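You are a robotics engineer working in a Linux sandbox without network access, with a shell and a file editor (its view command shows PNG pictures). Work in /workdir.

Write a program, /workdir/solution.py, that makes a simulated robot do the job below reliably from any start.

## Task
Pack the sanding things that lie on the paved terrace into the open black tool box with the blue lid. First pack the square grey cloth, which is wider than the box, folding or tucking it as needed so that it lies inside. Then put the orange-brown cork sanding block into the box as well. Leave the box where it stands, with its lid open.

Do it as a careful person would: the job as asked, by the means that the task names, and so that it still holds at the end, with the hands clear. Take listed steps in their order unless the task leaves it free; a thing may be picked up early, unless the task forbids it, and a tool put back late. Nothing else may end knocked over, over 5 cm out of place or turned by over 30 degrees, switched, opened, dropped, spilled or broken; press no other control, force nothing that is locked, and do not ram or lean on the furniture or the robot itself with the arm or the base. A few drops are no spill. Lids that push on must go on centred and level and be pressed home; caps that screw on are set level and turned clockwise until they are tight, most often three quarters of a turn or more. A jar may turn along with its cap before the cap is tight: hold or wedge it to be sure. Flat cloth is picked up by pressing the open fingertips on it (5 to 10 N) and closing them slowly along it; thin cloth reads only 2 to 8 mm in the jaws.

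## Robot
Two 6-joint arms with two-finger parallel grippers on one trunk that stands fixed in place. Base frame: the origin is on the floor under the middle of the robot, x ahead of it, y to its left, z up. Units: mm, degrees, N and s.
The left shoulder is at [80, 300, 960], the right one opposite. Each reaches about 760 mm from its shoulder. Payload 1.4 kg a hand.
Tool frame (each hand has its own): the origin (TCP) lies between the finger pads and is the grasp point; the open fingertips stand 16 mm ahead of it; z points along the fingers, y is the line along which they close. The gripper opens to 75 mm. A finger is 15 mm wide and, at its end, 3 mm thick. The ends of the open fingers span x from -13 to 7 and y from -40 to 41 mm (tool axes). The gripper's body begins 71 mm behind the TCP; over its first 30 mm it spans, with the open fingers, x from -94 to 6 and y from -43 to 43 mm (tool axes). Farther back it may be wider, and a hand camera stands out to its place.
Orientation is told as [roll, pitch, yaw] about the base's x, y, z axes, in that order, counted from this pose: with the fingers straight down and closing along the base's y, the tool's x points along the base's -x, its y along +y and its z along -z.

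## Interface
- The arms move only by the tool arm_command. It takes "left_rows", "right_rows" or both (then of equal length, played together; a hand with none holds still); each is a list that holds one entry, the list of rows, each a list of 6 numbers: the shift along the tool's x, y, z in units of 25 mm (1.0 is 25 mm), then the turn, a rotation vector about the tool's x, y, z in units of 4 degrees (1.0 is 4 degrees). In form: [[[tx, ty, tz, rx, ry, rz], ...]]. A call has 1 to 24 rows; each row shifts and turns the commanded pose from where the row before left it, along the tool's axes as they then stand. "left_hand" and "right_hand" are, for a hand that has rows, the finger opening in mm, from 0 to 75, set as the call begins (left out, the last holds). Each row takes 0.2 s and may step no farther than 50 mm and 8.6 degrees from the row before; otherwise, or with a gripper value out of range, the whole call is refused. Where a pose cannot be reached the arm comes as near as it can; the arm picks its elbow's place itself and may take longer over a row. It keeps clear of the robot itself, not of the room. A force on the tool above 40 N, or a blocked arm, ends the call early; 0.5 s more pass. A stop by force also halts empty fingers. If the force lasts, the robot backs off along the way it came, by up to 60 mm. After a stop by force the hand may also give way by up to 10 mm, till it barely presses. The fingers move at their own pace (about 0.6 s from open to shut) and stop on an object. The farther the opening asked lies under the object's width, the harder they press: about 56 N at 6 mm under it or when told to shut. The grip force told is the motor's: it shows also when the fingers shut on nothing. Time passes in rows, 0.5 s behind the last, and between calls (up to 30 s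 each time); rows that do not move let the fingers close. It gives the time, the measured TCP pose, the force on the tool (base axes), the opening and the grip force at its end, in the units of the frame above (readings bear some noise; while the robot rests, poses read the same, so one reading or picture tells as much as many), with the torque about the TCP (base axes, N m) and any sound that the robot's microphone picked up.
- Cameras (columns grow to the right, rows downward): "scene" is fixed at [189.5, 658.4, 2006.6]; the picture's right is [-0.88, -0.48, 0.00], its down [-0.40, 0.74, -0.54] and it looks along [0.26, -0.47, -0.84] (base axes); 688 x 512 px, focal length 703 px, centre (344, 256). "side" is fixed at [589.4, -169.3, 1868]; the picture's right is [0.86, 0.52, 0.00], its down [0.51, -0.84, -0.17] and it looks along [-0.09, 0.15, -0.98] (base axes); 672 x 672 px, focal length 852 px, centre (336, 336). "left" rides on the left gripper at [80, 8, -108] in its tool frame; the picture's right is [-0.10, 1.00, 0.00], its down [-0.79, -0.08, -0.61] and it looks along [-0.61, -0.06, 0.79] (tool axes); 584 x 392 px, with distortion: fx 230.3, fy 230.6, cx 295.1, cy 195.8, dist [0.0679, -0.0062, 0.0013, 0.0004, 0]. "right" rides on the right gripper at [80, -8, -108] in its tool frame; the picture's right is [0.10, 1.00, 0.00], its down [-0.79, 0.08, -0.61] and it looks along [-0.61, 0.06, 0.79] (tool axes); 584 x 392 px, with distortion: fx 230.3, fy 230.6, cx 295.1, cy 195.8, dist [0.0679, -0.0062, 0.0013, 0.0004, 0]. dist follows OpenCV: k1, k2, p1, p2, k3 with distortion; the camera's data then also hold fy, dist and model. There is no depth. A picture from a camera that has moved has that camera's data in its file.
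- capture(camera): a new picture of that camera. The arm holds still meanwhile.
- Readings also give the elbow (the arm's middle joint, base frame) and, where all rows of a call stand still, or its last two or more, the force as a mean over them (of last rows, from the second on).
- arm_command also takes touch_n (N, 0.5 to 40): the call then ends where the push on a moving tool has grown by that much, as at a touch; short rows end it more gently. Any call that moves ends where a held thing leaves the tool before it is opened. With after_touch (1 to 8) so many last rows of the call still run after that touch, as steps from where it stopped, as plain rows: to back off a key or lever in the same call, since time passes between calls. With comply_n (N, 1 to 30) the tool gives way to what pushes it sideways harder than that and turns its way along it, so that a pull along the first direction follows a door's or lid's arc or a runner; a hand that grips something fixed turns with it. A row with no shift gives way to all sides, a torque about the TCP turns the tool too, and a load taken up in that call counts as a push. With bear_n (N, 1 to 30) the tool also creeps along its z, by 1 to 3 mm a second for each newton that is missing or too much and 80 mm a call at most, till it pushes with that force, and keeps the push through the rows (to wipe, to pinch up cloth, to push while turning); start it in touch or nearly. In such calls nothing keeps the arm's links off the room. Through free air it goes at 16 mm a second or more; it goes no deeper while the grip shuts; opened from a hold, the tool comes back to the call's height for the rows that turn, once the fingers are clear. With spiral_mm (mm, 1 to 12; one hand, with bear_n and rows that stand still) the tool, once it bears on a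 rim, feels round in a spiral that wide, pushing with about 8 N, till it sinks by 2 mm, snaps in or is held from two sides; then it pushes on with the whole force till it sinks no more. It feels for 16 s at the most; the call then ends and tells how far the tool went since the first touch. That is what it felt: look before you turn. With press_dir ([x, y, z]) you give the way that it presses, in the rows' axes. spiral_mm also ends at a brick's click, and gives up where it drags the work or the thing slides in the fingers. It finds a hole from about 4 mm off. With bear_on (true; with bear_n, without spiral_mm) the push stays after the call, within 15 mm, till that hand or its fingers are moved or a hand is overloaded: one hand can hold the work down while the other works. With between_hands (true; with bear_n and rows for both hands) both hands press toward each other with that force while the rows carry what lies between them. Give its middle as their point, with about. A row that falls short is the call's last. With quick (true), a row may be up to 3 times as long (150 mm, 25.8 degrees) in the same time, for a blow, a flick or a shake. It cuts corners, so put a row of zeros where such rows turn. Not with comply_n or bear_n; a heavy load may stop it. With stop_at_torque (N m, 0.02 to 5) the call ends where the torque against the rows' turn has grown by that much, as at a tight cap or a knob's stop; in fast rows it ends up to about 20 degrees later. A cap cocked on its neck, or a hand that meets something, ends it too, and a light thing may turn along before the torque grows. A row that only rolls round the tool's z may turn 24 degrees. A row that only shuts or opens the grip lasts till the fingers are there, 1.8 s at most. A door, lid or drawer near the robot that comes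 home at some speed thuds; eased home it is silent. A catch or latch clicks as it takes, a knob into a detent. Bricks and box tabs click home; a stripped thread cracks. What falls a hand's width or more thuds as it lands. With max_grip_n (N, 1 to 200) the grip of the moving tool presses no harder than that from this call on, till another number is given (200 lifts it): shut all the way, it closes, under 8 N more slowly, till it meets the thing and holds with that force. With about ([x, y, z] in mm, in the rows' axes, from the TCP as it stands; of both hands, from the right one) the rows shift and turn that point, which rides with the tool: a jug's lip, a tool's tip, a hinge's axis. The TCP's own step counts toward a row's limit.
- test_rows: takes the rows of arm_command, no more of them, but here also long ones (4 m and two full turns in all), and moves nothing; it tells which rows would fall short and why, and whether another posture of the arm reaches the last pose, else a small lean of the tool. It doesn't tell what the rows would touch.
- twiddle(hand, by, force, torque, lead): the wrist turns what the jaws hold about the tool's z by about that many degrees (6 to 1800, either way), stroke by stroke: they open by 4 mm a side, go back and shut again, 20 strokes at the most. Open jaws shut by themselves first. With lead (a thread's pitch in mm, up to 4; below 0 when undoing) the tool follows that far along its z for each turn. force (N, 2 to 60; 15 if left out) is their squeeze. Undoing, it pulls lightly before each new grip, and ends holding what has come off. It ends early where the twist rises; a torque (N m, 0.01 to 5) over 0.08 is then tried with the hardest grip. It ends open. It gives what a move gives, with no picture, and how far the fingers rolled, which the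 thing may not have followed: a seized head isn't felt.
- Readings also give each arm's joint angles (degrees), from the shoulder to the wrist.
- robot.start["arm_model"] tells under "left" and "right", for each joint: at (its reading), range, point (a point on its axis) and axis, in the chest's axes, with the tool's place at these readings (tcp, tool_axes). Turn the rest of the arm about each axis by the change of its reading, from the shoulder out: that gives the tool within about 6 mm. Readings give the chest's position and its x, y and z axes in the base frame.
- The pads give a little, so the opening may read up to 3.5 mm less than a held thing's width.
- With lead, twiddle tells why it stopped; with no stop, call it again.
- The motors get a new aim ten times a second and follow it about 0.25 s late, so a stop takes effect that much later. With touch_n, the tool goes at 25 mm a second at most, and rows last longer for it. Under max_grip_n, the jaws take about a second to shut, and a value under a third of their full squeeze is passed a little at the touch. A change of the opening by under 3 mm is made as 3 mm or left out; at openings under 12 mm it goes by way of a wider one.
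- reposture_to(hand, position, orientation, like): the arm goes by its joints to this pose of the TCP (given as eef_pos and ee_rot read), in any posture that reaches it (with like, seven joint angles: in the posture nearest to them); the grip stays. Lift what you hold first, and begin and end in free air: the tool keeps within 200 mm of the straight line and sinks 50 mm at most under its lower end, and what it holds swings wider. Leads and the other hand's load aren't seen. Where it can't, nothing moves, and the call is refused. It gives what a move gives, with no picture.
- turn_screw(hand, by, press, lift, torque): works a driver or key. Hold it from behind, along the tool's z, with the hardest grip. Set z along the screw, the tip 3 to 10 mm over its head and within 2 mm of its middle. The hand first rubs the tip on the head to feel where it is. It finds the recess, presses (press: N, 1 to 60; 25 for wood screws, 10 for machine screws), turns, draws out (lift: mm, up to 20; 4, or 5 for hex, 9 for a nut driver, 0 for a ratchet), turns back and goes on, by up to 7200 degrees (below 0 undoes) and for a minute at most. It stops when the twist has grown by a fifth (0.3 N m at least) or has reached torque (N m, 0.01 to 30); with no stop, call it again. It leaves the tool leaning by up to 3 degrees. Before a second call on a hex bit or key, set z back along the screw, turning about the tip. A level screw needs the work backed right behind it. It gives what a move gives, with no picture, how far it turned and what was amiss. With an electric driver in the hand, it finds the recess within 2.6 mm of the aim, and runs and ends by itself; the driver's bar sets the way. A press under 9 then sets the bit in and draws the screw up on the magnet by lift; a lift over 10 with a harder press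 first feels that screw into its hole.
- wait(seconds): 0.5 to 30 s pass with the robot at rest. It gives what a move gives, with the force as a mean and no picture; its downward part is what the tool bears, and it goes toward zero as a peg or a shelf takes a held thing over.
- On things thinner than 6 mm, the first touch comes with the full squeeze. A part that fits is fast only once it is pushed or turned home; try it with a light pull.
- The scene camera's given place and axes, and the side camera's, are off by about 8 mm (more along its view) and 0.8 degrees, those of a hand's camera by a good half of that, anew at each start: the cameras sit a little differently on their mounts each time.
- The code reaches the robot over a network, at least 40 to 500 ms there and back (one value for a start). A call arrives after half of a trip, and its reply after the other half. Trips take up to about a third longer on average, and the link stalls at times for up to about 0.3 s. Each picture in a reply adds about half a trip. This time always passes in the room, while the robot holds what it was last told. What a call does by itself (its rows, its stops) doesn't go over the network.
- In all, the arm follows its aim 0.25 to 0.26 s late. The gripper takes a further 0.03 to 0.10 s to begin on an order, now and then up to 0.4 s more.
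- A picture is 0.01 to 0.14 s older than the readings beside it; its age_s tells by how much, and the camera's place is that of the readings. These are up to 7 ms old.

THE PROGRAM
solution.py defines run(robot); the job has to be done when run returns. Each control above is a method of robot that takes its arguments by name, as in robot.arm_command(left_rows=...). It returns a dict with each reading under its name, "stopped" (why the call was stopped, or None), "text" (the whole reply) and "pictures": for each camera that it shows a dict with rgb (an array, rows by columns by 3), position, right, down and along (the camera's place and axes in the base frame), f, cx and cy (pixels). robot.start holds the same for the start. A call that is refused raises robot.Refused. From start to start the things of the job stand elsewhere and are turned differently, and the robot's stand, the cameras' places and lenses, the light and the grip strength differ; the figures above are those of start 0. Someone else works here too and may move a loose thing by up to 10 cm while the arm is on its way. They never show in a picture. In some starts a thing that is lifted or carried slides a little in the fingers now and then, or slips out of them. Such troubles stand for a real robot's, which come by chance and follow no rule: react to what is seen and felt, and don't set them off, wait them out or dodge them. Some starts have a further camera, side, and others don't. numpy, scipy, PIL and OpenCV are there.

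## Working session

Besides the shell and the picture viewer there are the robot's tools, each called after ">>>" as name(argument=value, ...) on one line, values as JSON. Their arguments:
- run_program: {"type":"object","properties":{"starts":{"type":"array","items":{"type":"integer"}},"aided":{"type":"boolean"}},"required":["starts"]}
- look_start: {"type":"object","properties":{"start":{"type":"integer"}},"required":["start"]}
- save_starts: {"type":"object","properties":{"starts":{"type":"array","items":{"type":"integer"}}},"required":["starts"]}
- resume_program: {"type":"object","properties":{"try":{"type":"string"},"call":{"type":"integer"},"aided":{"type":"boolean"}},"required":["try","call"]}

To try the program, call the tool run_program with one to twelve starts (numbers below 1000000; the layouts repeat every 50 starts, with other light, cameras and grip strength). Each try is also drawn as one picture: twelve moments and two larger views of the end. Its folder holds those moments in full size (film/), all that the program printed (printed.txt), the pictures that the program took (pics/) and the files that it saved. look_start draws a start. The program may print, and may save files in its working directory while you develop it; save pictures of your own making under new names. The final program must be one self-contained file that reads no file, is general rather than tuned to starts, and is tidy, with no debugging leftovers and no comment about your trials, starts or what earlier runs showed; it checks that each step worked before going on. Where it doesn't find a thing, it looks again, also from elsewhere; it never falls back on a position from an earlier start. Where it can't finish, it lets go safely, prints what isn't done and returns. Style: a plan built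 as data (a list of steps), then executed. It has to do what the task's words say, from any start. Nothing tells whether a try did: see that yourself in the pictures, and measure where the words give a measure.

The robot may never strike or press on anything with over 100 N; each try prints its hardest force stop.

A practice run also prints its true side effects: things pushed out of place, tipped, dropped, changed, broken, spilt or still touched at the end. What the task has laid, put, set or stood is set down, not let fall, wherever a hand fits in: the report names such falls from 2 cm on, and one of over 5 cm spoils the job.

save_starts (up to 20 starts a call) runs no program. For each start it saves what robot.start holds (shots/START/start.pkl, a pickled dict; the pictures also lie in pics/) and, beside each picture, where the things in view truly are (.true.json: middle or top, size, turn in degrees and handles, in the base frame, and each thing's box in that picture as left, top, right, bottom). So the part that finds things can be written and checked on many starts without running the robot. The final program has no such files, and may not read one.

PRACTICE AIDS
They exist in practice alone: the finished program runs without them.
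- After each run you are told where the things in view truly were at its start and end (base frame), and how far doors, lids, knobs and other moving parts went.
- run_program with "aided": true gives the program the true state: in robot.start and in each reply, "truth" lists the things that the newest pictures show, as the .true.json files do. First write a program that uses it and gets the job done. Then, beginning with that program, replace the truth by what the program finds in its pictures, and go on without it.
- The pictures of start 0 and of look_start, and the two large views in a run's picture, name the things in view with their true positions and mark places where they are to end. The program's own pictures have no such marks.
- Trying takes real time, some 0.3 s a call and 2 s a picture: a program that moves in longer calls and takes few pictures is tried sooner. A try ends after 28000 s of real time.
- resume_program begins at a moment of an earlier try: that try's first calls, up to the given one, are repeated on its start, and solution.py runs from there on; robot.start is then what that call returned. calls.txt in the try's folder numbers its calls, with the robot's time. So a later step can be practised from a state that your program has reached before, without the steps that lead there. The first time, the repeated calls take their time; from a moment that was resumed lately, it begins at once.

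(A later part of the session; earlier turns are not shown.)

```bash
cd /workdir && ls && cat mk.sh && wc -l src/*.py && cat src/a_geometry.py src/b_kinematics.py
```

```text
dev
mk.sh
old
pics
runs
shots
solution.py
src
src_bak1
start0
tab.py
#!/bin/bash
# mk.sh dev|noside|final
cd /workdir
case $1 in
 final) cat src/*.py | grep -v '#DBG' > solution.py;;
 noside) (cat src/*.py dev/spy.py; echo NOSIDE=True) > solution.py;;
 *) (cat src/*.py dev/spy.py; echo NOSIDE=False) > solution.py;;
esac
[ -n "$2" ] && cat $2 >> solution.py
python -c "import solution"
  175 src/a_geometry.py
  130 src/b_kinematics.py
  190 src/c_pictures.py
  173 src/d_looks.py
   62 src/e_cloth.py
   40 src/f_belief.py
  152 src/g_arm.py
  249 src/h_plan.py
  104 src/i_scene.py
  289 src/j_steps.py
 1564 total
"""Pack the grey cloth, then the cork sanding block, into the open tool box.

Lengths are in mm and angles in radians, in the base frame unless said otherwise.
"""
import copy
from collections import namedtuple

import cv2
import numpy as np
from scipy import ndimage
from scipy.optimize import least_squares, minimize
from scipy.spatial import ConvexHull
from scipy.spatial.transform import Rotation

DEG = np.pi / 180
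UP = np.array([0.0, 0.0, 1.0])
FINGERS_DOWN = np.diag([-1.0, 1.0, -1.0])

TERRACE = 800.0                              # height of the paving
TUB = np.array([200.0, 102.0, 120.0])        # half length, half width, height
TUB_FLOOR = 4.0
HINGE = np.array([0.0, 106.0, 124.0])        # in the box's frame
LID = np.array([201.5, 105.0, 57.0])         # half length, half width, depth
LID_ANGLE = 105 * DEG
BLOCK = np.array([55.0, 31.0, 15.0])         # half sizes
CLOTH_SIDE = 265.0
OPEN = 75.0
FINGERTIP = 16.0                             # ahead of the TCP


# ---------------------------------------------------------------- geometry

def turn(axis, angle):
    """Rotation matrices about the x (0), y (1) or z (2) axis."""
    angle = np.asarray(angle, float)
    i, j = (axis + 1) % 3, (axis + 2) % 3
    m = np.zeros(angle.shape + (3, 3))
    m[..., axis, axis] = 1
    m[..., i, i] = m[..., j, j] = np.cos(angle)
    m[..., j, i] = np.sin(angle)
    m[..., i, j] = -m[..., j, i]
    return m


def from_rotvec(v):
    return Rotation.from_rotvec(v).as_matrix()


def to_rotvec(m):
    return Rotation.from_matrix(m).as_rotvec()


def norm(v):
    return np.linalg.norm(v, axis=-1)


def unit(v):
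    return v / norm(v)[..., None]


def lack(value, wanted):
    """By how much the value falls short, squared."""
    return np.maximum(wanted - value, 0) ** 2


def xyz(x, y, z):
    return np.stack(np.broadcast_arrays(x, y, z), -1).astype(float)


def lattice(xs, ys, zs):
    return xyz(*np.meshgrid(xs, ys, zs)).reshape(-1, 3)


def rounded_rectangle(half_x, half_y, radius, z):
    """The outline of a level rectangle with round corners, anticlockwise."""
    a = (np.arange(4)[:, None] * 90 + np.linspace(0, 90, 5)).ravel() * DEG
    sx, sy = np.repeat([[1, -1, -1, 1], [1, 1, -1, -1]], 5, axis=1)
    return xyz(sx * (half_x - radius) + radius * np.cos(a),
               sy * (half_y - radius) + radius * np.sin(a), z)


def block_corners(half, margin=0.0):
    return lattice(*np.outer(half + margin, [-1, 1])) + UP * half


def cuboid_distance(*beyond):
    """Signed distance to a cuboid, from how far a point lies beyond each pair of faces."""
    outside = np.sqrt(sum(np.maximum(d, 0) ** 2 for d in beyond))
    return outside + np.minimum(np.maximum.reduce(beyond), 0)


def evolve(cost, low, high, first=4000, size=120, rounds=50):
    """Differential evolution; cost rates a whole batch of candidates at once."""
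    rng = np.random.default_rng(0)
    pool = rng.uniform(low, high, (first, len(low)))
    value = cost(pool)
    keep = np.argsort(value)[:size]
    pool, value = pool[keep], value[keep]
    for _ in range(rounds):
        leader = pool[np.argsort(value)[rng.integers(size // 5, size=size)]]
        a, b = pool[rng.integers(size, size=(2, size))]
        step = rng.uniform(0.3, 0.9, (size, 1)) * (leader - pool + a - b)
        trial = np.clip(pool + step, low, high)
        trial_value = cost(trial)
        better = trial_value < value
        pool[better], value[better] = trial[better], trial_value[better]
    return pool[np.argmin(value)], value.min()


def evolve_each(cost, ranges, **effort):
    """The best of separate searches, for a cost with several valleys."""
    return min((evolve(cost, *bounds, **effort) for bounds in ranges), key=lambda r: r[1])[0]


def in_workspace(points):
    """Whether these places on the terrace are near enough to be worth a look."""
    x, y = points[..., 0], points[..., 1]
    return (x > 220) & (np.hypot(x - 80, abs(y) - 300) < 720)


class Placed:
    """A thing that stands level; its frame starts under its middle, x along its length."""

    def __init__(self, x, y, yaw, z=TERRACE):
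        self.origin, self.yaw, self.axes = np.array([x, y, z], float), yaw, turn(2, yaw)

    def pose(self):
        return np.r_[self.origin[:2], self.yaw]

    def at(self, pose):
        """The same thing at another (x, y, yaw)."""
        other = copy.copy(self)
        Placed.__init__(other, *pose, self.origin[2])
        return other

    def shift_from(self, other):
        """How far the thing has gone from that place, a turn counted at 100 mm from its middle."""
        return norm(self.origin - other.origin) + 100 * norm(self.axes[0] - other.axes[0])

    def to_base(self, points):
        return np.asarray(points) @ self.axes.T + self.origin

    def to_own(self, points):
        return (points - self.origin) @ self.axes


class Box(Placed):
    """The tool box; the hinge lies on its +y side."""

    LID_TURN = turn(0, -LID_ANGLE)

    def lid_distance(self, points):
        shut = (self.to_own(points) - HINGE) @ self.LID_TURN + HINGE * [0, 1, 0]
        x, y, z = np.moveaxis(shut, -1, 0).astype(np.float32)
        half_x, half_y, depth = LID.tolist()
        outline = cuboid_distance(abs(x) - half_x + 16, abs(y + 1) - half_y + 15) - 16
        shell = cuboid_distance(outline + 0.06 * z, abs(z - depth / 2) - depth / 2)
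        latches = cuboid_distance(abs(x) - 145, abs(y + half_y) - 8, abs(z) - 25)
        handle = cuboid_distance(abs(x) - 90, abs(y) - 20, abs(z - depth) - 28)
        return np.minimum.reduce([shell, latches, handle])

    def wall_distance(self, points):
        x, y, z = np.moveaxis(self.to_own(points), -1, 0).astype(np.float32)
        half_x, half_y, height = TUB.tolist()
        from_wall = abs(cuboid_distance(abs(x) - half_x + 12, abs(y) - half_y + 12) - 9) - 3
        return cuboid_distance(from_wall, z - height)

    def distance(self, points):
        return np.minimum(self.lid_distance(points), self.wall_distance(points))

    def depth_within(self, points):
        """How far inside the walls the points lie, seen from above."""
        return (TUB[:2] - abs(self.to_own(points)[..., :2])).min(-1)


# ---------------------------------------------------------------- the arm's shape

HOME = np.array([0, 27, 93, 60, 0, 0]) * DEG


def balls(centres, radius):
    return np.c_[centres, np.broadcast_to(radius, len(centres))]


def hand_balls(opening, camera_y=0.0):
    """Balls (x, y, z, radius) in the tool frame that cover a hand and its camera."""
    half = opening / 2
    both = np.array([-1, 1])
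    stalk = np.linspace(0.1, 0.85, 8)
    return np.vstack([
        balls(lattice([-8, 2], both * (half - 1), [11]), 6),
        balls(lattice([-16, 0], both * (half + 2), [-10]), 10),
        balls(lattice([-34, -3], both * (half + 6), [-33]), 14),
        balls(lattice([-85, -59, -32, -6], both * max(half + 11, 30), [-62]), 15),
        balls(lattice([-81, -44, -7], [-30, 30], [-79]), 16),
        balls(lattice([-80], [0], [-98]), 19),
        balls(lattice([-44], [0], [-110, -140, -170]), 32),
        balls(xyz(104 * stalk - 15, camera_y * stalk, -122), 8),
        balls(lattice([89], [camera_y], [-120]), 19)])


def finger_pieces(opening, side):
    """Corners, in the tool frame, of a finger's tip and of its root."""
    cuts = [lattice([back, 6.4], side * (opening / 2 + np.array([0, thickness])), [z])
            for back, thickness, z in ((-6, 2.6, FINGERTIP), (-29, 8.1, -15), (-70, 26, -55),
                                       (-95, 26, -72))]
    return [np.vstack(cuts[:2]), np.vstack(cuts[1:])]


def hand_pieces(opening):
    """The convex pieces that a hand's camera sees of its hand."""
    body = lattice([-100, 8], [-45, 45], [-68, -125])
    return finger_pieces(opening, -1) + finger_pieces(opening, 1) + [body]


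class Kinematics:
    """One arm. A posture is (azimuth, shoulder, elbow, wrist pitch, wrist bend, roll), as read.

    error holds what the motors don't tell: six joint offsets, three joints' sag and a shift.
    """

    def __init__(self, model, chest):
        point, at = np.array(model["point"]) + chest, np.array(model["at"]) * DEG
        tool = np.array(model["tool_axes"]).T
        wrist = point[6] + tool[:, 2] * ((point[5] - point[6]) @ tool[:, 2])
        self.base = np.r_[point[0, :2], point[1, 2]]
        self.offset, self.upper, self.fore, self.neck = norm(
            np.diff([self.base, point[1], point[3], point[4], wrist], axis=0))
        self.wrist_in_tool = (wrist - model["tcp"] - chest) @ tool
        self.crank = at[1] + at[3] - np.arccos((point[4] - point[3])[2] / self.fore)
        self.low = np.array([-110, -40, 25, -80, -78, -113]) * DEG
        self.high = np.array([110, 108, 160, 81, 78, 113]) * DEG
        self.error = np.zeros(12)
        self.home_slopes = (self.pose(HOME + 1e-4 * np.eye(6))[0] - self.pose(HOME)[0]) / 1e-4

    def corrected(self, error):
        """The arm with these errors. At home, joint offsets turn the hand but hardly shift it."""
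        other = copy.copy(self)
        other.error, other.base = error, self.base + error[9:] - 0.9 * error[:6] @ self.home_slopes
        return other

    def bias(self, q):
        """By how much the joints truly stand beyond their readings."""
        levers = np.sin(np.cumsum(q[..., 1:4], -1)) * [0.5, 0.5, 0.4]
        loads = levers @ [[1.3, 0, 0], [0.9, 2, 0], [0.4, 1, 2.5]]
        return self.error[:6] + (loads * self.error[6:9]) @ np.eye(6)[1:4]

    def chain(self, q):
        """Elbow, both ends of the cranked forearm, wrist motor, TCP and tool axes."""
        azimuth, shoulder, elbow, pitch, bend, roll = np.moveaxis(q + self.bias(q), -1, 0)

        def link(from_up):
            return xyz(np.sin(from_up) * np.cos(azimuth), np.sin(from_up) * np.sin(azimuth),
                       np.cos(from_up))

        total = shoulder + elbow + pitch
        a = self.base + self.offset * link(np.pi / 2) + self.upper * link(shoulder)
        b = a + self.fore * np.sin(self.crank) * link(shoulder + elbow - np.pi / 2)
        c = a + self.fore * link(shoulder + elbow - self.crank)
        wrist = c + self.neck * link(total)
        axes = (turn(2, azimuth) @ turn(1, total - np.pi) @ turn(0, bend) @ turn(2, roll)
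                @ FINGERS_DOWN)
        motor = wrist + 64 * link(total - np.pi / 2)
        return a, b, c, motor, wrist - axes @ self.wrist_in_tool, axes

    def pose(self, q):
        return self.chain(q)[-2:]

    def solve(self, tcp, axes):
        """Postures for these poses, and roughly by how many mm each is out of reach."""
        wrist = tcp + axes @ self.wrist_in_tool - self.base
        azimuth = np.arctan2(wrist[..., 1], wrist[..., 0])
        m = turn(2, -azimuth) @ axes @ FINGERS_DOWN
        total = np.pi + np.arctan2(m[..., 0, 2], m[..., 2, 2])
        bend = -np.arcsin(np.clip(m[..., 1, 2], -1, 1))
        roll = np.arctan2(m[..., 1, 0], m[..., 1, 1])
        out = norm(wrist[..., :2]) - self.offset - self.neck * np.sin(total)
        rise = wrist[..., 2] - self.neck * np.cos(total)
        span = np.hypot(out, rise)
        fold = np.arccos(np.clip((span ** 2 - self.upper ** 2 - self.fore ** 2)
                                 / (2 * self.upper * self.fore), -1, 1))
        shoulder = np.arctan2(out, rise) - np.arctan2(self.fore * np.sin(fold),
                                                      self.upper + self.fore * np.cos(fold))
        elbow = fold + self.crank
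        q = np.stack([azimuth, shoulder, elbow, total - shoulder - elbow, bend, roll], -1)
        q = q - self.bias(q - self.bias(q))
        beyond = abs(q - np.clip(q, self.low, self.high)) @ [200, 200, 20, 200, 200, 200]
        return q, beyond + np.maximum(span - self.upper - self.fore, 0)

    def leaning(self, tcp, tilt, bend, roll):
        """Tool axes that lean outward and sideways, as seen from the shoulder."""
        way = tcp - self.base
        return (turn(2, np.arctan2(way[..., 1], way[..., 0])) @ turn(1, -tilt) @ turn(0, bend)
                @ turn(2, roll) @ FINGERS_DOWN)

    def body(self, q, hand):
        """Centres and radii of balls that cover the arm and these balls of its hand."""
        a, b, c, motor, tcp, axes = self.chain(q)
        arm = [a + (self.base - a) * t for t in np.linspace(0, 0.8, 6)]
        arm += [b + (c - b) * t for t in np.linspace(0.1, 1, 9)] + [motor]
        radii = [50] + [40] * 5 + [44] + [41] * 8 + [45]
        carried = tcp[..., None, :] + hand[:, :3] @ np.swapaxes(axes, -1, -2)
        return np.concatenate([np.stack(arm, -2), carried], -2), np.r_[radii, hand[:, 3]]
```

```bash
cd /workdir && cat src/c_pictures.py src/d_looks.py src/e_cloth.py
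```

```text
# ---------------------------------------------------------------- pictures

def ramp(value, zero, one):
    return np.clip((value - zero) / (one - zero), 0, 1)


def blur(image, sigma):
    return cv2.GaussianBlur(np.asarray(image, np.float32), (0, 0), sigma)


def grow(mask, pixels):
    disc = cv2.getStructuringElement(cv2.MORPH_ELLIPSE, (2 * pixels + 1,) * 2)
    return cv2.dilate(mask.astype(np.uint8), disc) > 0


def sample(image, pixels):
    """The image's values at these pixels; 0 outside it."""
    grid = pixels.reshape(-1, pixels.shape[-2], 2).astype(np.float32)
    values = cv2.remap(np.asarray(image, np.float32), grid, None, cv2.INTER_LINEAR)
    return values.reshape(pixels.shape[:-1] + image.shape[2:])


def patches(mask, least):
    """The mask's connected parts of at least that many pixels, largest first."""
    labels, _ = ndimage.label(mask)
    sizes = np.bincount(labels.ravel())
    return [labels == i for i in np.argsort(-sizes) if i and sizes[i] >= least]


class Solid:
    """A convex shape, for its outline in a picture and for what it hides."""

    def __init__(self, corners, spacing=8.0):
        hull = ConvexHull(corners)
        self.corners = corners[hull.vertices]
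        self.faces = np.unique(hull.equations.round(4), axis=0)
        marks = []
        for i, triangle in enumerate(hull.simplices):
            for k, j in enumerate(hull.neighbors[i]):
                sides = hull.equations[[i, j], :3]
                if j < i or sides[0] @ sides[1] > 0.9999:
                    continue
                a, b = corners[np.delete(triangle, k)]
                count = int(norm(b - a) / spacing + 0.5)
                marks += [[a + (b - a) * (n + 0.5) / count, (b - a) / norm(b - a), *sides]
                          for n in range(count)]
        self.marks = np.array(marks)

    def outline(self, eye):
        """Points on the outline seen from the eye, and the way outward from each."""
        point, along, one, other = np.moveaxis(self.marks, 1, 0)
        on = ((eye - point) * one).sum(1) * ((eye - point) * other).sum(1) < 0
        out = np.cross(along, eye - point)
        out *= (np.sign((out * (one + other)).sum(1)) / norm(out))[:, None]
        return point[on], out[on]

    def hides(self, eye, points):
        start = eye @ self.faces[:, :3].T + self.faces[:, 3]
        rate = (points - eye) @ self.faces[:, :3].T + 1e-9
        enter = np.where(rate < 0, -start / rate, 0).max(-1)
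        leave = np.where(rate > 0, -start / rate, 1).min(-1)
        return np.maximum(enter, 0) < np.minimum(leave, 0.99)


TUB_SHAPE = Solid(np.vstack([rounded_rectangle(*(TUB[:2] - 4.5), 11, 2),
                             rounded_rectangle(*TUB[:2], 11, TUB[2])]))
LID_SHAPE = Solid((np.vstack([rounded_rectangle(*(LID[:2] - inset), 16 - inset, HINGE[2] + z)
                              for inset, z in ((0, 2), (2.5, LID[2] - 13), (6, LID[2] - 4),
                                               (15, LID[2]))])
                   - HINGE) @ Box.LID_TURN.T + HINGE)


class View:
    """One picture with its camera; free marks the pixels that the robot does not cover."""

    def __init__(self, picture):
        self.rgb = np.asarray(picture["rgb"], np.float32)
        self.eye = np.array(picture["position"], float)
        self.axes = np.array([picture[k] for k in ("right", "down", "along")], float).T
        self.focal = np.array([picture["f"], picture.get("fy", picture["f"])])
        self.centre = np.array([picture["cx"], picture["cy"]]) - 0.5
        self.distortion = np.array(picture.get("dist", np.zeros(5)), float)
        self.free = np.ones(self.rgb.shape[:2], bool)
        pixels = np.dstack(np.indices(self.free.shape)[::-1])
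        flat = cv2.undistortPoints((pixels.reshape(-1, 1, 2) - self.centre) / self.focal, np.eye(3),
                                   self.distortion)
        self.straight = np.float32(flat * self.focal + self.centre).reshape(pixels.shape)
        self.shade = np.log(self.rgb.mean(2) + 8)
        red, green, blue = np.moveaxis(np.log(blur(self.rgb, 0.7) + 8), 2, 0)
        self.tint = np.dstack([red - blue, green - (red + blue) / 2])
        grey = norm(self.tint * [1, 3]) < 0.35
        black = grey & (self.shade < np.percentile(self.shade[grey], 25))
        cast = np.median(self.tint[black], 0)
        bleach = np.interp(np.exp(red) - 8, [160, 225, 246, 255], [1, 0.9, 0.8, 0.66])
        self.orange = self.tint[..., 0] / bleach - 0.75 * cast[0]
        self.tint -= cast
        self.blueness = ramp(-self.tint[..., 0], 0.1, 0.55)
        self.blue = grow(~grow(self.blueness < 0.4, 6), 6)
        self.corkness = ramp(self.orange, 0.33, 0.48) * (abs(self.tint[..., 1] - 0.08) < 0.1)
        self.dark = self.shade < np.percentile(self.shade, 75) - 0.3

    def lens(self, local):
        """Pixels of points given in the camera's own axes."""
        ahead = np.maximum(local[..., 2], 1e-3 + norm(local[..., :2]) / 2.2)
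        x, y = local[..., 0] / ahead, local[..., 1] / ahead
        k1, k2, p1, p2, k3 = self.distortion
        r = x * x + y * y
        gain = 1 + r * (k1 + r * (k2 + r * k3))
        return self.centre + self.focal * np.stack(
            [x * gain + 2 * p1 * x * y + p2 * (r + 2 * x * x),
             y * gain + 2 * p2 * x * y + p1 * (r + 2 * y * y)], -1)

    def project(self, points):
        return self.lens((points - self.eye) @ self.axes)

    def on_level(self, pixel, z):
        """Where the ray through this pixel meets that height."""
        straight = sample(self.straight, np.array([pixel]))[0]
        ray = self.axes @ np.r_[(straight - self.centre) / self.focal, 1]
        return self.eye + ray * (z - self.eye[2]) / min(ray[2], -1e-3)

    def paint(self, corners):
        """The pixels that a convex shape covers."""
        local, near = (corners - self.eye) @ self.axes, 8.0
        front, back = local[local[:, 2] > near], local[local[:, 2] <= near, None]
        cuts = back + (front - back) * (near - back[..., 2:]) / (front - back)[..., 2:]
        local, mask = np.vstack([front, *cuts]), np.zeros(self.free.shape, np.uint8)
        if len(local):
            pixels = self.centre + self.focal * local[:, :2] / local[:, 2:]
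            cv2.fillConvexPoly(mask, cv2.convexHull(np.int32(np.round(pixels * 8))), 1, shift=3)
        if self.distortion.any():
            mask = cv2.remap(mask, self.straight, None, cv2.INTER_NEAREST)
        return mask > 0

    def blank_balls(self, centres, radii):
        mask = self.free.astype(np.uint8)
        sizes = radii * self.focal[0] / norm(centres - self.eye)
        for (u, v), size in zip(self.project(centres), sizes):
            cv2.circle(mask, (int(u), int(v)), int(size), 0, -1)
        self.free = mask > 0

    def moved(self, fix):
        """The same picture with the camera shifted and turned (a rotation vector)."""
        view = copy.copy(self)
        view.eye, view.axes = self.eye + fix[:3], from_rotvec(fix[3:]) @ self.axes
        return view

    def into(self, origin, axes):
        """The same picture with the camera given in another frame."""
        view = copy.copy(self)
        view.eye, view.axes = (self.eye - origin) @ axes, axes.T @ self.axes
        return view

    def out_of(self, origin, axes):
        return self.into(-origin @ axes, axes.T)

    def seen_by(self, thing):
        return self.into(thing.origin, thing.axes)

    def find_edges(self, feature, points, outward, reach, least):
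        """Where the feature falls off near these outline points: point, pixel, normal."""
        pixel = self.project(points)
        across = np.cross(outward, points - self.eye)
        tangent = self.project(points + across / norm(across)[:, None]) - pixel
        normal = tangent[:, ::-1] * [1, -1] / (norm(tangent)[:, None] + 1e-9)
        normal *= np.sign(((self.project(points + outward) - pixel) * normal).sum(1))[:, None]
        if not len(points):
            return points, pixel, normal
        steps, rows = np.arange(-reach - 3, reach + 3.1, 0.5), np.arange(len(points))
        line = pixel[:, None] + steps[:, None] * normal[:, None]

        def slope(image, sigma):
            return ndimage.gaussian_filter1d(sample(image, line), sigma, 1, 1, mode="nearest")

        usable = ndimage.minimum_filter1d(sample(self.free, line), 9, mode="constant") > 0.99
        fall = -5 * slope(feature, 2.0) * usable * usable[:, [len(steps) // 2]]
        best = np.argmax(fall * np.exp(-0.5 * (steps / reach) ** 2), 1)
        good = fall[rows, best] > least
        change = norm(slope(self.rgb, 1.4))
        best = np.argmax((change * (abs(steps - steps[best, None]) <= 2))[:, 1:-1], 1) + 1
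        before, peak, after = (change[rows, best + k] for k in (-1, 0, 1))
        good &= (peak > before) & (peak > after)
        offset = steps[best] + 0.25 * (after - before) / (abs(2 * peak - before - after) + 1e-6)
        return points[good], (pixel + offset[:, None] * normal)[good], normal[good]


def edge_misfit(view, points, pixels, normals):
    return ((view.project(points) - pixels) * normals).sum(1)


# ---------------------------------------------------------------- rigid things in pictures

class Look:
    """How a rigid thing shows in a picture. Views are given in the thing's own frame."""

    reaches = (14, 9, 5, 3)                      # pixels within which edges are sought

    def first_guess(self, view, cover):
        return np.zeros(6)

    def register(self, view, cover):
        """Corrects the camera's pose, known with this covariance, until the outline fits.

        Returns the correction and its covariance, or None where the outline isn't there.
        """
        fix, prior = self.first_guess(view, cover), np.linalg.inv(cover)
        for reach in self.reaches:
            edges = self.edges(view.moved(fix), reach)
            for _ in range(4):
                misfit = edge_misfit(view.moved(fix), *edges)
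                slopes = np.array([edge_misfit(view.moved(fix + step), *edges) - misfit
                                   for step in 1e-4 * np.eye(6)]) / 1e-4
                weighted = slopes / (reach ** 2 + 9 * misfit ** 2)
                weight = prior + weighted @ slopes.T
                fix = fix - np.linalg.solve(weight, weighted @ misfit + prior @ fix)
        if (abs(misfit) < 1.5).sum() < max(30, 0.6 * len(misfit)) or fix @ prior @ fix > 60:
            return None
        return fix, np.linalg.inv(weight)

    def fit(self, view, thing):
        """Shifts and turns a level thing until it fits: by areas, then by edges."""
        pose = thing.pose()
        simplex = pose + np.vstack([np.zeros(3), np.diag([20, 20, 0.12])])
        pose = minimize(lambda p: -self.match(view.seen_by(thing.at(p))), pose,
                        method="Nelder-Mead", options={"initial_simplex": simplex, "maxfev": 70}).x
        for reach in (8, 4):
            edges = self.edges(view.seen_by(thing.at(pose)), reach)
            if len(edges[0]) > 20:
                pose = least_squares(lambda p: edge_misfit(view.seen_by(thing.at(p)), *edges), pose,
                                     loss="cauchy", f_scale=reach / 3, x_scale=[1, 1, 0.005]).x
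        return thing.at(pose)


class FingerLook(Look):
    """The dark tips of the open fingers."""

    tips = [Solid(finger_pieces(OPEN, side)[0], 2.5) for side in (-1, 1)]

    def edges(self, view, reach):
        points, outward = (np.vstack(part) for part in
                           zip(*(tip.outline(view.eye) for tip in self.tips)))
        keep = points[:, 2] > -13
        return view.find_edges(-view.shade, points[keep], outward[keep], reach, 0.15)


class BoxLook(Look):
    """The blue lid and the black tub."""

    reaches = (30, 20, 12, 7, 4, 3)

    def edges(self, view, reach):
        found = []
        for shape, other, feature in ((LID_SHAPE, TUB_SHAPE, view.blueness),
                                      (TUB_SHAPE, LID_SHAPE, -view.shade)):
            points, outward = shape.outline(view.eye)
            beyond = view.eye + 3 * (points + 6 * outward - view.eye)
            keep = ~other.hides(view.eye, beyond if shape is TUB_SHAPE else points)
            keep &= points[:, 2] > 10
            found.append(view.find_edges(feature, points[keep], outward[keep], reach, 0.2))
        return [np.concatenate(part) for part in zip(*found)]

    def match(self, view):
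        """How well blue and black lie where they should, up to 1."""
        lid = view.paint(LID_SHAPE.corners)
        tub = view.paint(TUB_SHAPE.corners) & ~lid & view.free
        wrong = ((lid & ~view.blue & view.free).sum() + (view.blue & ~lid).sum()
                 + 0.5 * (tub & ~view.dark).sum())
        right = (lid & view.blue).sum() + 0.1 * (tub & view.dark).sum()
        return right / (right + wrong + 1)

    def first_guess(self, view, cover):
        if np.trace(cover[3:, 3:]) < (2 * DEG) ** 2:
            return np.zeros(6)
        simplex = np.vstack([np.zeros(3), 0.08 * np.eye(3)])
        swing = minimize(lambda w: -self.match(view.moved(np.r_[0, 0, 0, w])), simplex[0],
                         method="Nelder-Mead", options={"initial_simplex": simplex, "maxfev": 60}).x
        return np.r_[0, 0, 0, swing]

    def find(self, view, known=None):
        """The box as this camera, given in the base frame, sees it; or None."""
        if known and self.match(view.seen_by(known)) > 0.75:
            return self.fit(view, known)
        guesses, lid_middle = [], LID_SHAPE.corners.mean(0)
        for patch in patches(view.blue, 1500)[:2]:
            seen = view.on_level(ndimage.center_of_mass(patch)[::-1], TERRACE + lid_middle[2])
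            ring = [Box(*(seen - turn(2, yaw) @ lid_middle)[:2], yaw)
                    for yaw in np.arange(0, 360, 8) * DEG]
            scores = np.array([self.match(view.seen_by(box)) for box in ring])
            peaks = scores >= ndimage.maximum_filter1d(scores, 5, mode="wrap")
            guesses += [self.fit(view, ring[i]) for i in np.argsort(-scores * peaks)[:3]]
        return best_of(guesses, lambda box: self.match(view.seen_by(box)), 0.5)


class BlockLook(Look):
    """The cork block, lying so that it has these half sizes."""

    def __init__(self, half):
        self.half = half
        self.shape = Solid(np.vstack([rounded_rectangle(*half[:2], 3, z)
                                      for z in (0, 2 * half[2])]), 3.0)

    def edges(self, view, reach):
        return view.find_edges(view.corkness, *self.shape.outline(view.eye), reach, 0.25)

    def match(self, view):
        """How well the cork colour fills the outline and ends there, up to 1."""
        inner = view.paint(self.shape.corners) & view.free
        around = view.paint(block_corners(self.half, 16)) & view.free & ~inner
        return view.corkness[inner].sum() / (inner.sum() + view.corkness[around].sum() + 30)


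FINGER_LOOK, BOX_LOOK = FingerLook(), BoxLook()
BLOCK_LOOKS = [BlockLook(BLOCK[order]) for order in ([0, 1, 2], [0, 2, 1], [1, 2, 0])]


class Block(Placed):
    def __init__(self, x, y, yaw, z, look):
        super().__init__(x, y, yaw, z)
        self.look, self.half = look, look.half


def best_of(candidates, score, least):
    best = max(candidates, key=score, default=None)
    return best if best and score(best) > least else None


def behind_box(view, box, within=False):
    """The view without what the box hides of the terrace, or of its own inside."""
    own, view = view.seen_by(box), copy.copy(view)
    shown = own.paint(rounded_rectangle(*TUB[:2], 11, TUB[2])) if within else ~own.paint(
        TUB_SHAPE.corners)
    view.free = view.free & shown & ~own.paint(LID_SHAPE.corners)
    return view


def block_in_box(view, box):
    cork = (blur(view.corkness, 1.0) > 0.6) & behind_box(view, box, within=True).free
    return cork.sum() * (norm(view.eye - box.origin) / view.focal[0]) ** 2 > 800


def find_block(view, box):
    """The block as this camera sees it, on the terrace or in the box; or None."""
    rated = []
    speckle = abs(view.shade - blur(view.shade, 2))
    for patch in patches(blur(view.corkness, 1.5) > 0.75, 150):
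        pixel = ndimage.center_of_mass(patch)[::-1]
        within = box.depth_within(view.on_level(pixel, TERRACE + TUB[2])) > 0
        level = TERRACE + TUB_FLOOR * within
        if (not in_workspace(view.on_level(pixel, level)) or np.median(speckle[patch]) < 0.02
                or not 0.44 < np.median(view.orange[patch]) < 0.74):
            continue
        shown = behind_box(view, box, within)
        for look, odds in zip(BLOCK_LOOKS, (0, -0.12, -0.12)):
            x, y, _ = view.on_level(pixel, level + look.half[2])
            ring = [Block(x, y, yaw, level, look) for yaw in np.arange(0, 180, 15) * DEG]
            guess = best_of(ring, lambda block: look.match(shown.seen_by(block)), 0.2)
            if guess:
                block = look.fit(shown, guess)
                rated.append((look.match(shown.seen_by(block)) + odds, block))
    best = best_of(rated, lambda entry: entry[0], 0.55)


# ---------------------------------------------------------------- the cloth in pictures

CELL = 4.0
CELLS = xyz(*np.meshgrid(np.arange(200, 960, CELL), np.arange(-900, 900, CELL)), TERRACE + 5)

Cloth = namedtuple("Cloth", "middle flat")


def cloth_colour(view):
    """How much each pixel has the cloth's cool, light grey, from 0 to 1."""
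    warmth, green = np.moveaxis(blur(view.tint, 1.5), 2, 0)
    light = view.shade - np.percentile(view.shade[view.free], 85)
    return (ramp(warmth, 0.0, -0.025) * ramp(warmth, -0.19, -0.14) * ramp(abs(green), 0.035, 0.02)
            * ramp(light, -1.15, -0.9))


def terrace_maps(views, box):
    """Maps over CELLS: the cloth's colour, smoothness, and how well each cell was seen."""
    total = 0
    for view in views:
        pixels, rays = view.project(CELLS), view.eye - CELLS
        shade = sample(blur(view.shade, 0.9), pixels)
        rough = blur(abs(blur(shade, 0.6) - blur(shade, 1.6)), 1.3)
        shown = ~grow(~behind_box(view, box).free, 3)
        weight = sample(shown, pixels) * rays[..., 2] * (400 / norm(rays)) ** 2 / 400
        total += weight * np.array([sample(cloth_colour(view), pixels), ramp(rough, 0.014, 0.007),
                                    np.ones_like(rough)])
    return total[0] / (total[2] + 1e-6), total[1] / (total[2] + 1e-6), total[2]


def flat_cloth_scores(views, box):
    """For each of the CELLS, how well a smooth grey square lies around it, up to 1."""
    colour, smooth, weight = terrace_maps(views, box)
    evidence = (colour * (0.6 + 1.4 * smooth) - 0.8) / 1.2 * (weight > 0.02)
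    around = xyz(*np.meshgrid(*[np.arange(-56, 57) * CELL] * 2), 0)
    scores = []
    for yaw in np.arange(0, 90, 10) * DEG:
        beyond = abs(around @ turn(2, yaw)).max(-1) - CLOTH_SIDE / 2
        square = (beyond < -8) - 1.0 * ((beyond > 0) & (beyond < 25))
        scores.append(cv2.filter2D(evidence, -1, square / (square > 0).sum(),
                                   borderType=cv2.BORDER_CONSTANT))
    return np.max(scores, 0) * in_workspace(CELLS) / 1.3


def best_cell(scores):
    return CELLS[scores == scores.max()][0]


def find_cloth(views, box, lost_at):
    scores = flat_cloth_scores(views, box)
    print('cloth', best_cell(scores), scores.max())  #DBG
    return Cloth(best_cell(scores), True) if scores.max() > 0.4 else None


def cloth_on_rim(views, box):
    return []


def cloth_in_box(views, box):
    return box.to_base([95 * np.sign(box.axes[1, 0]), 0, 0])
```

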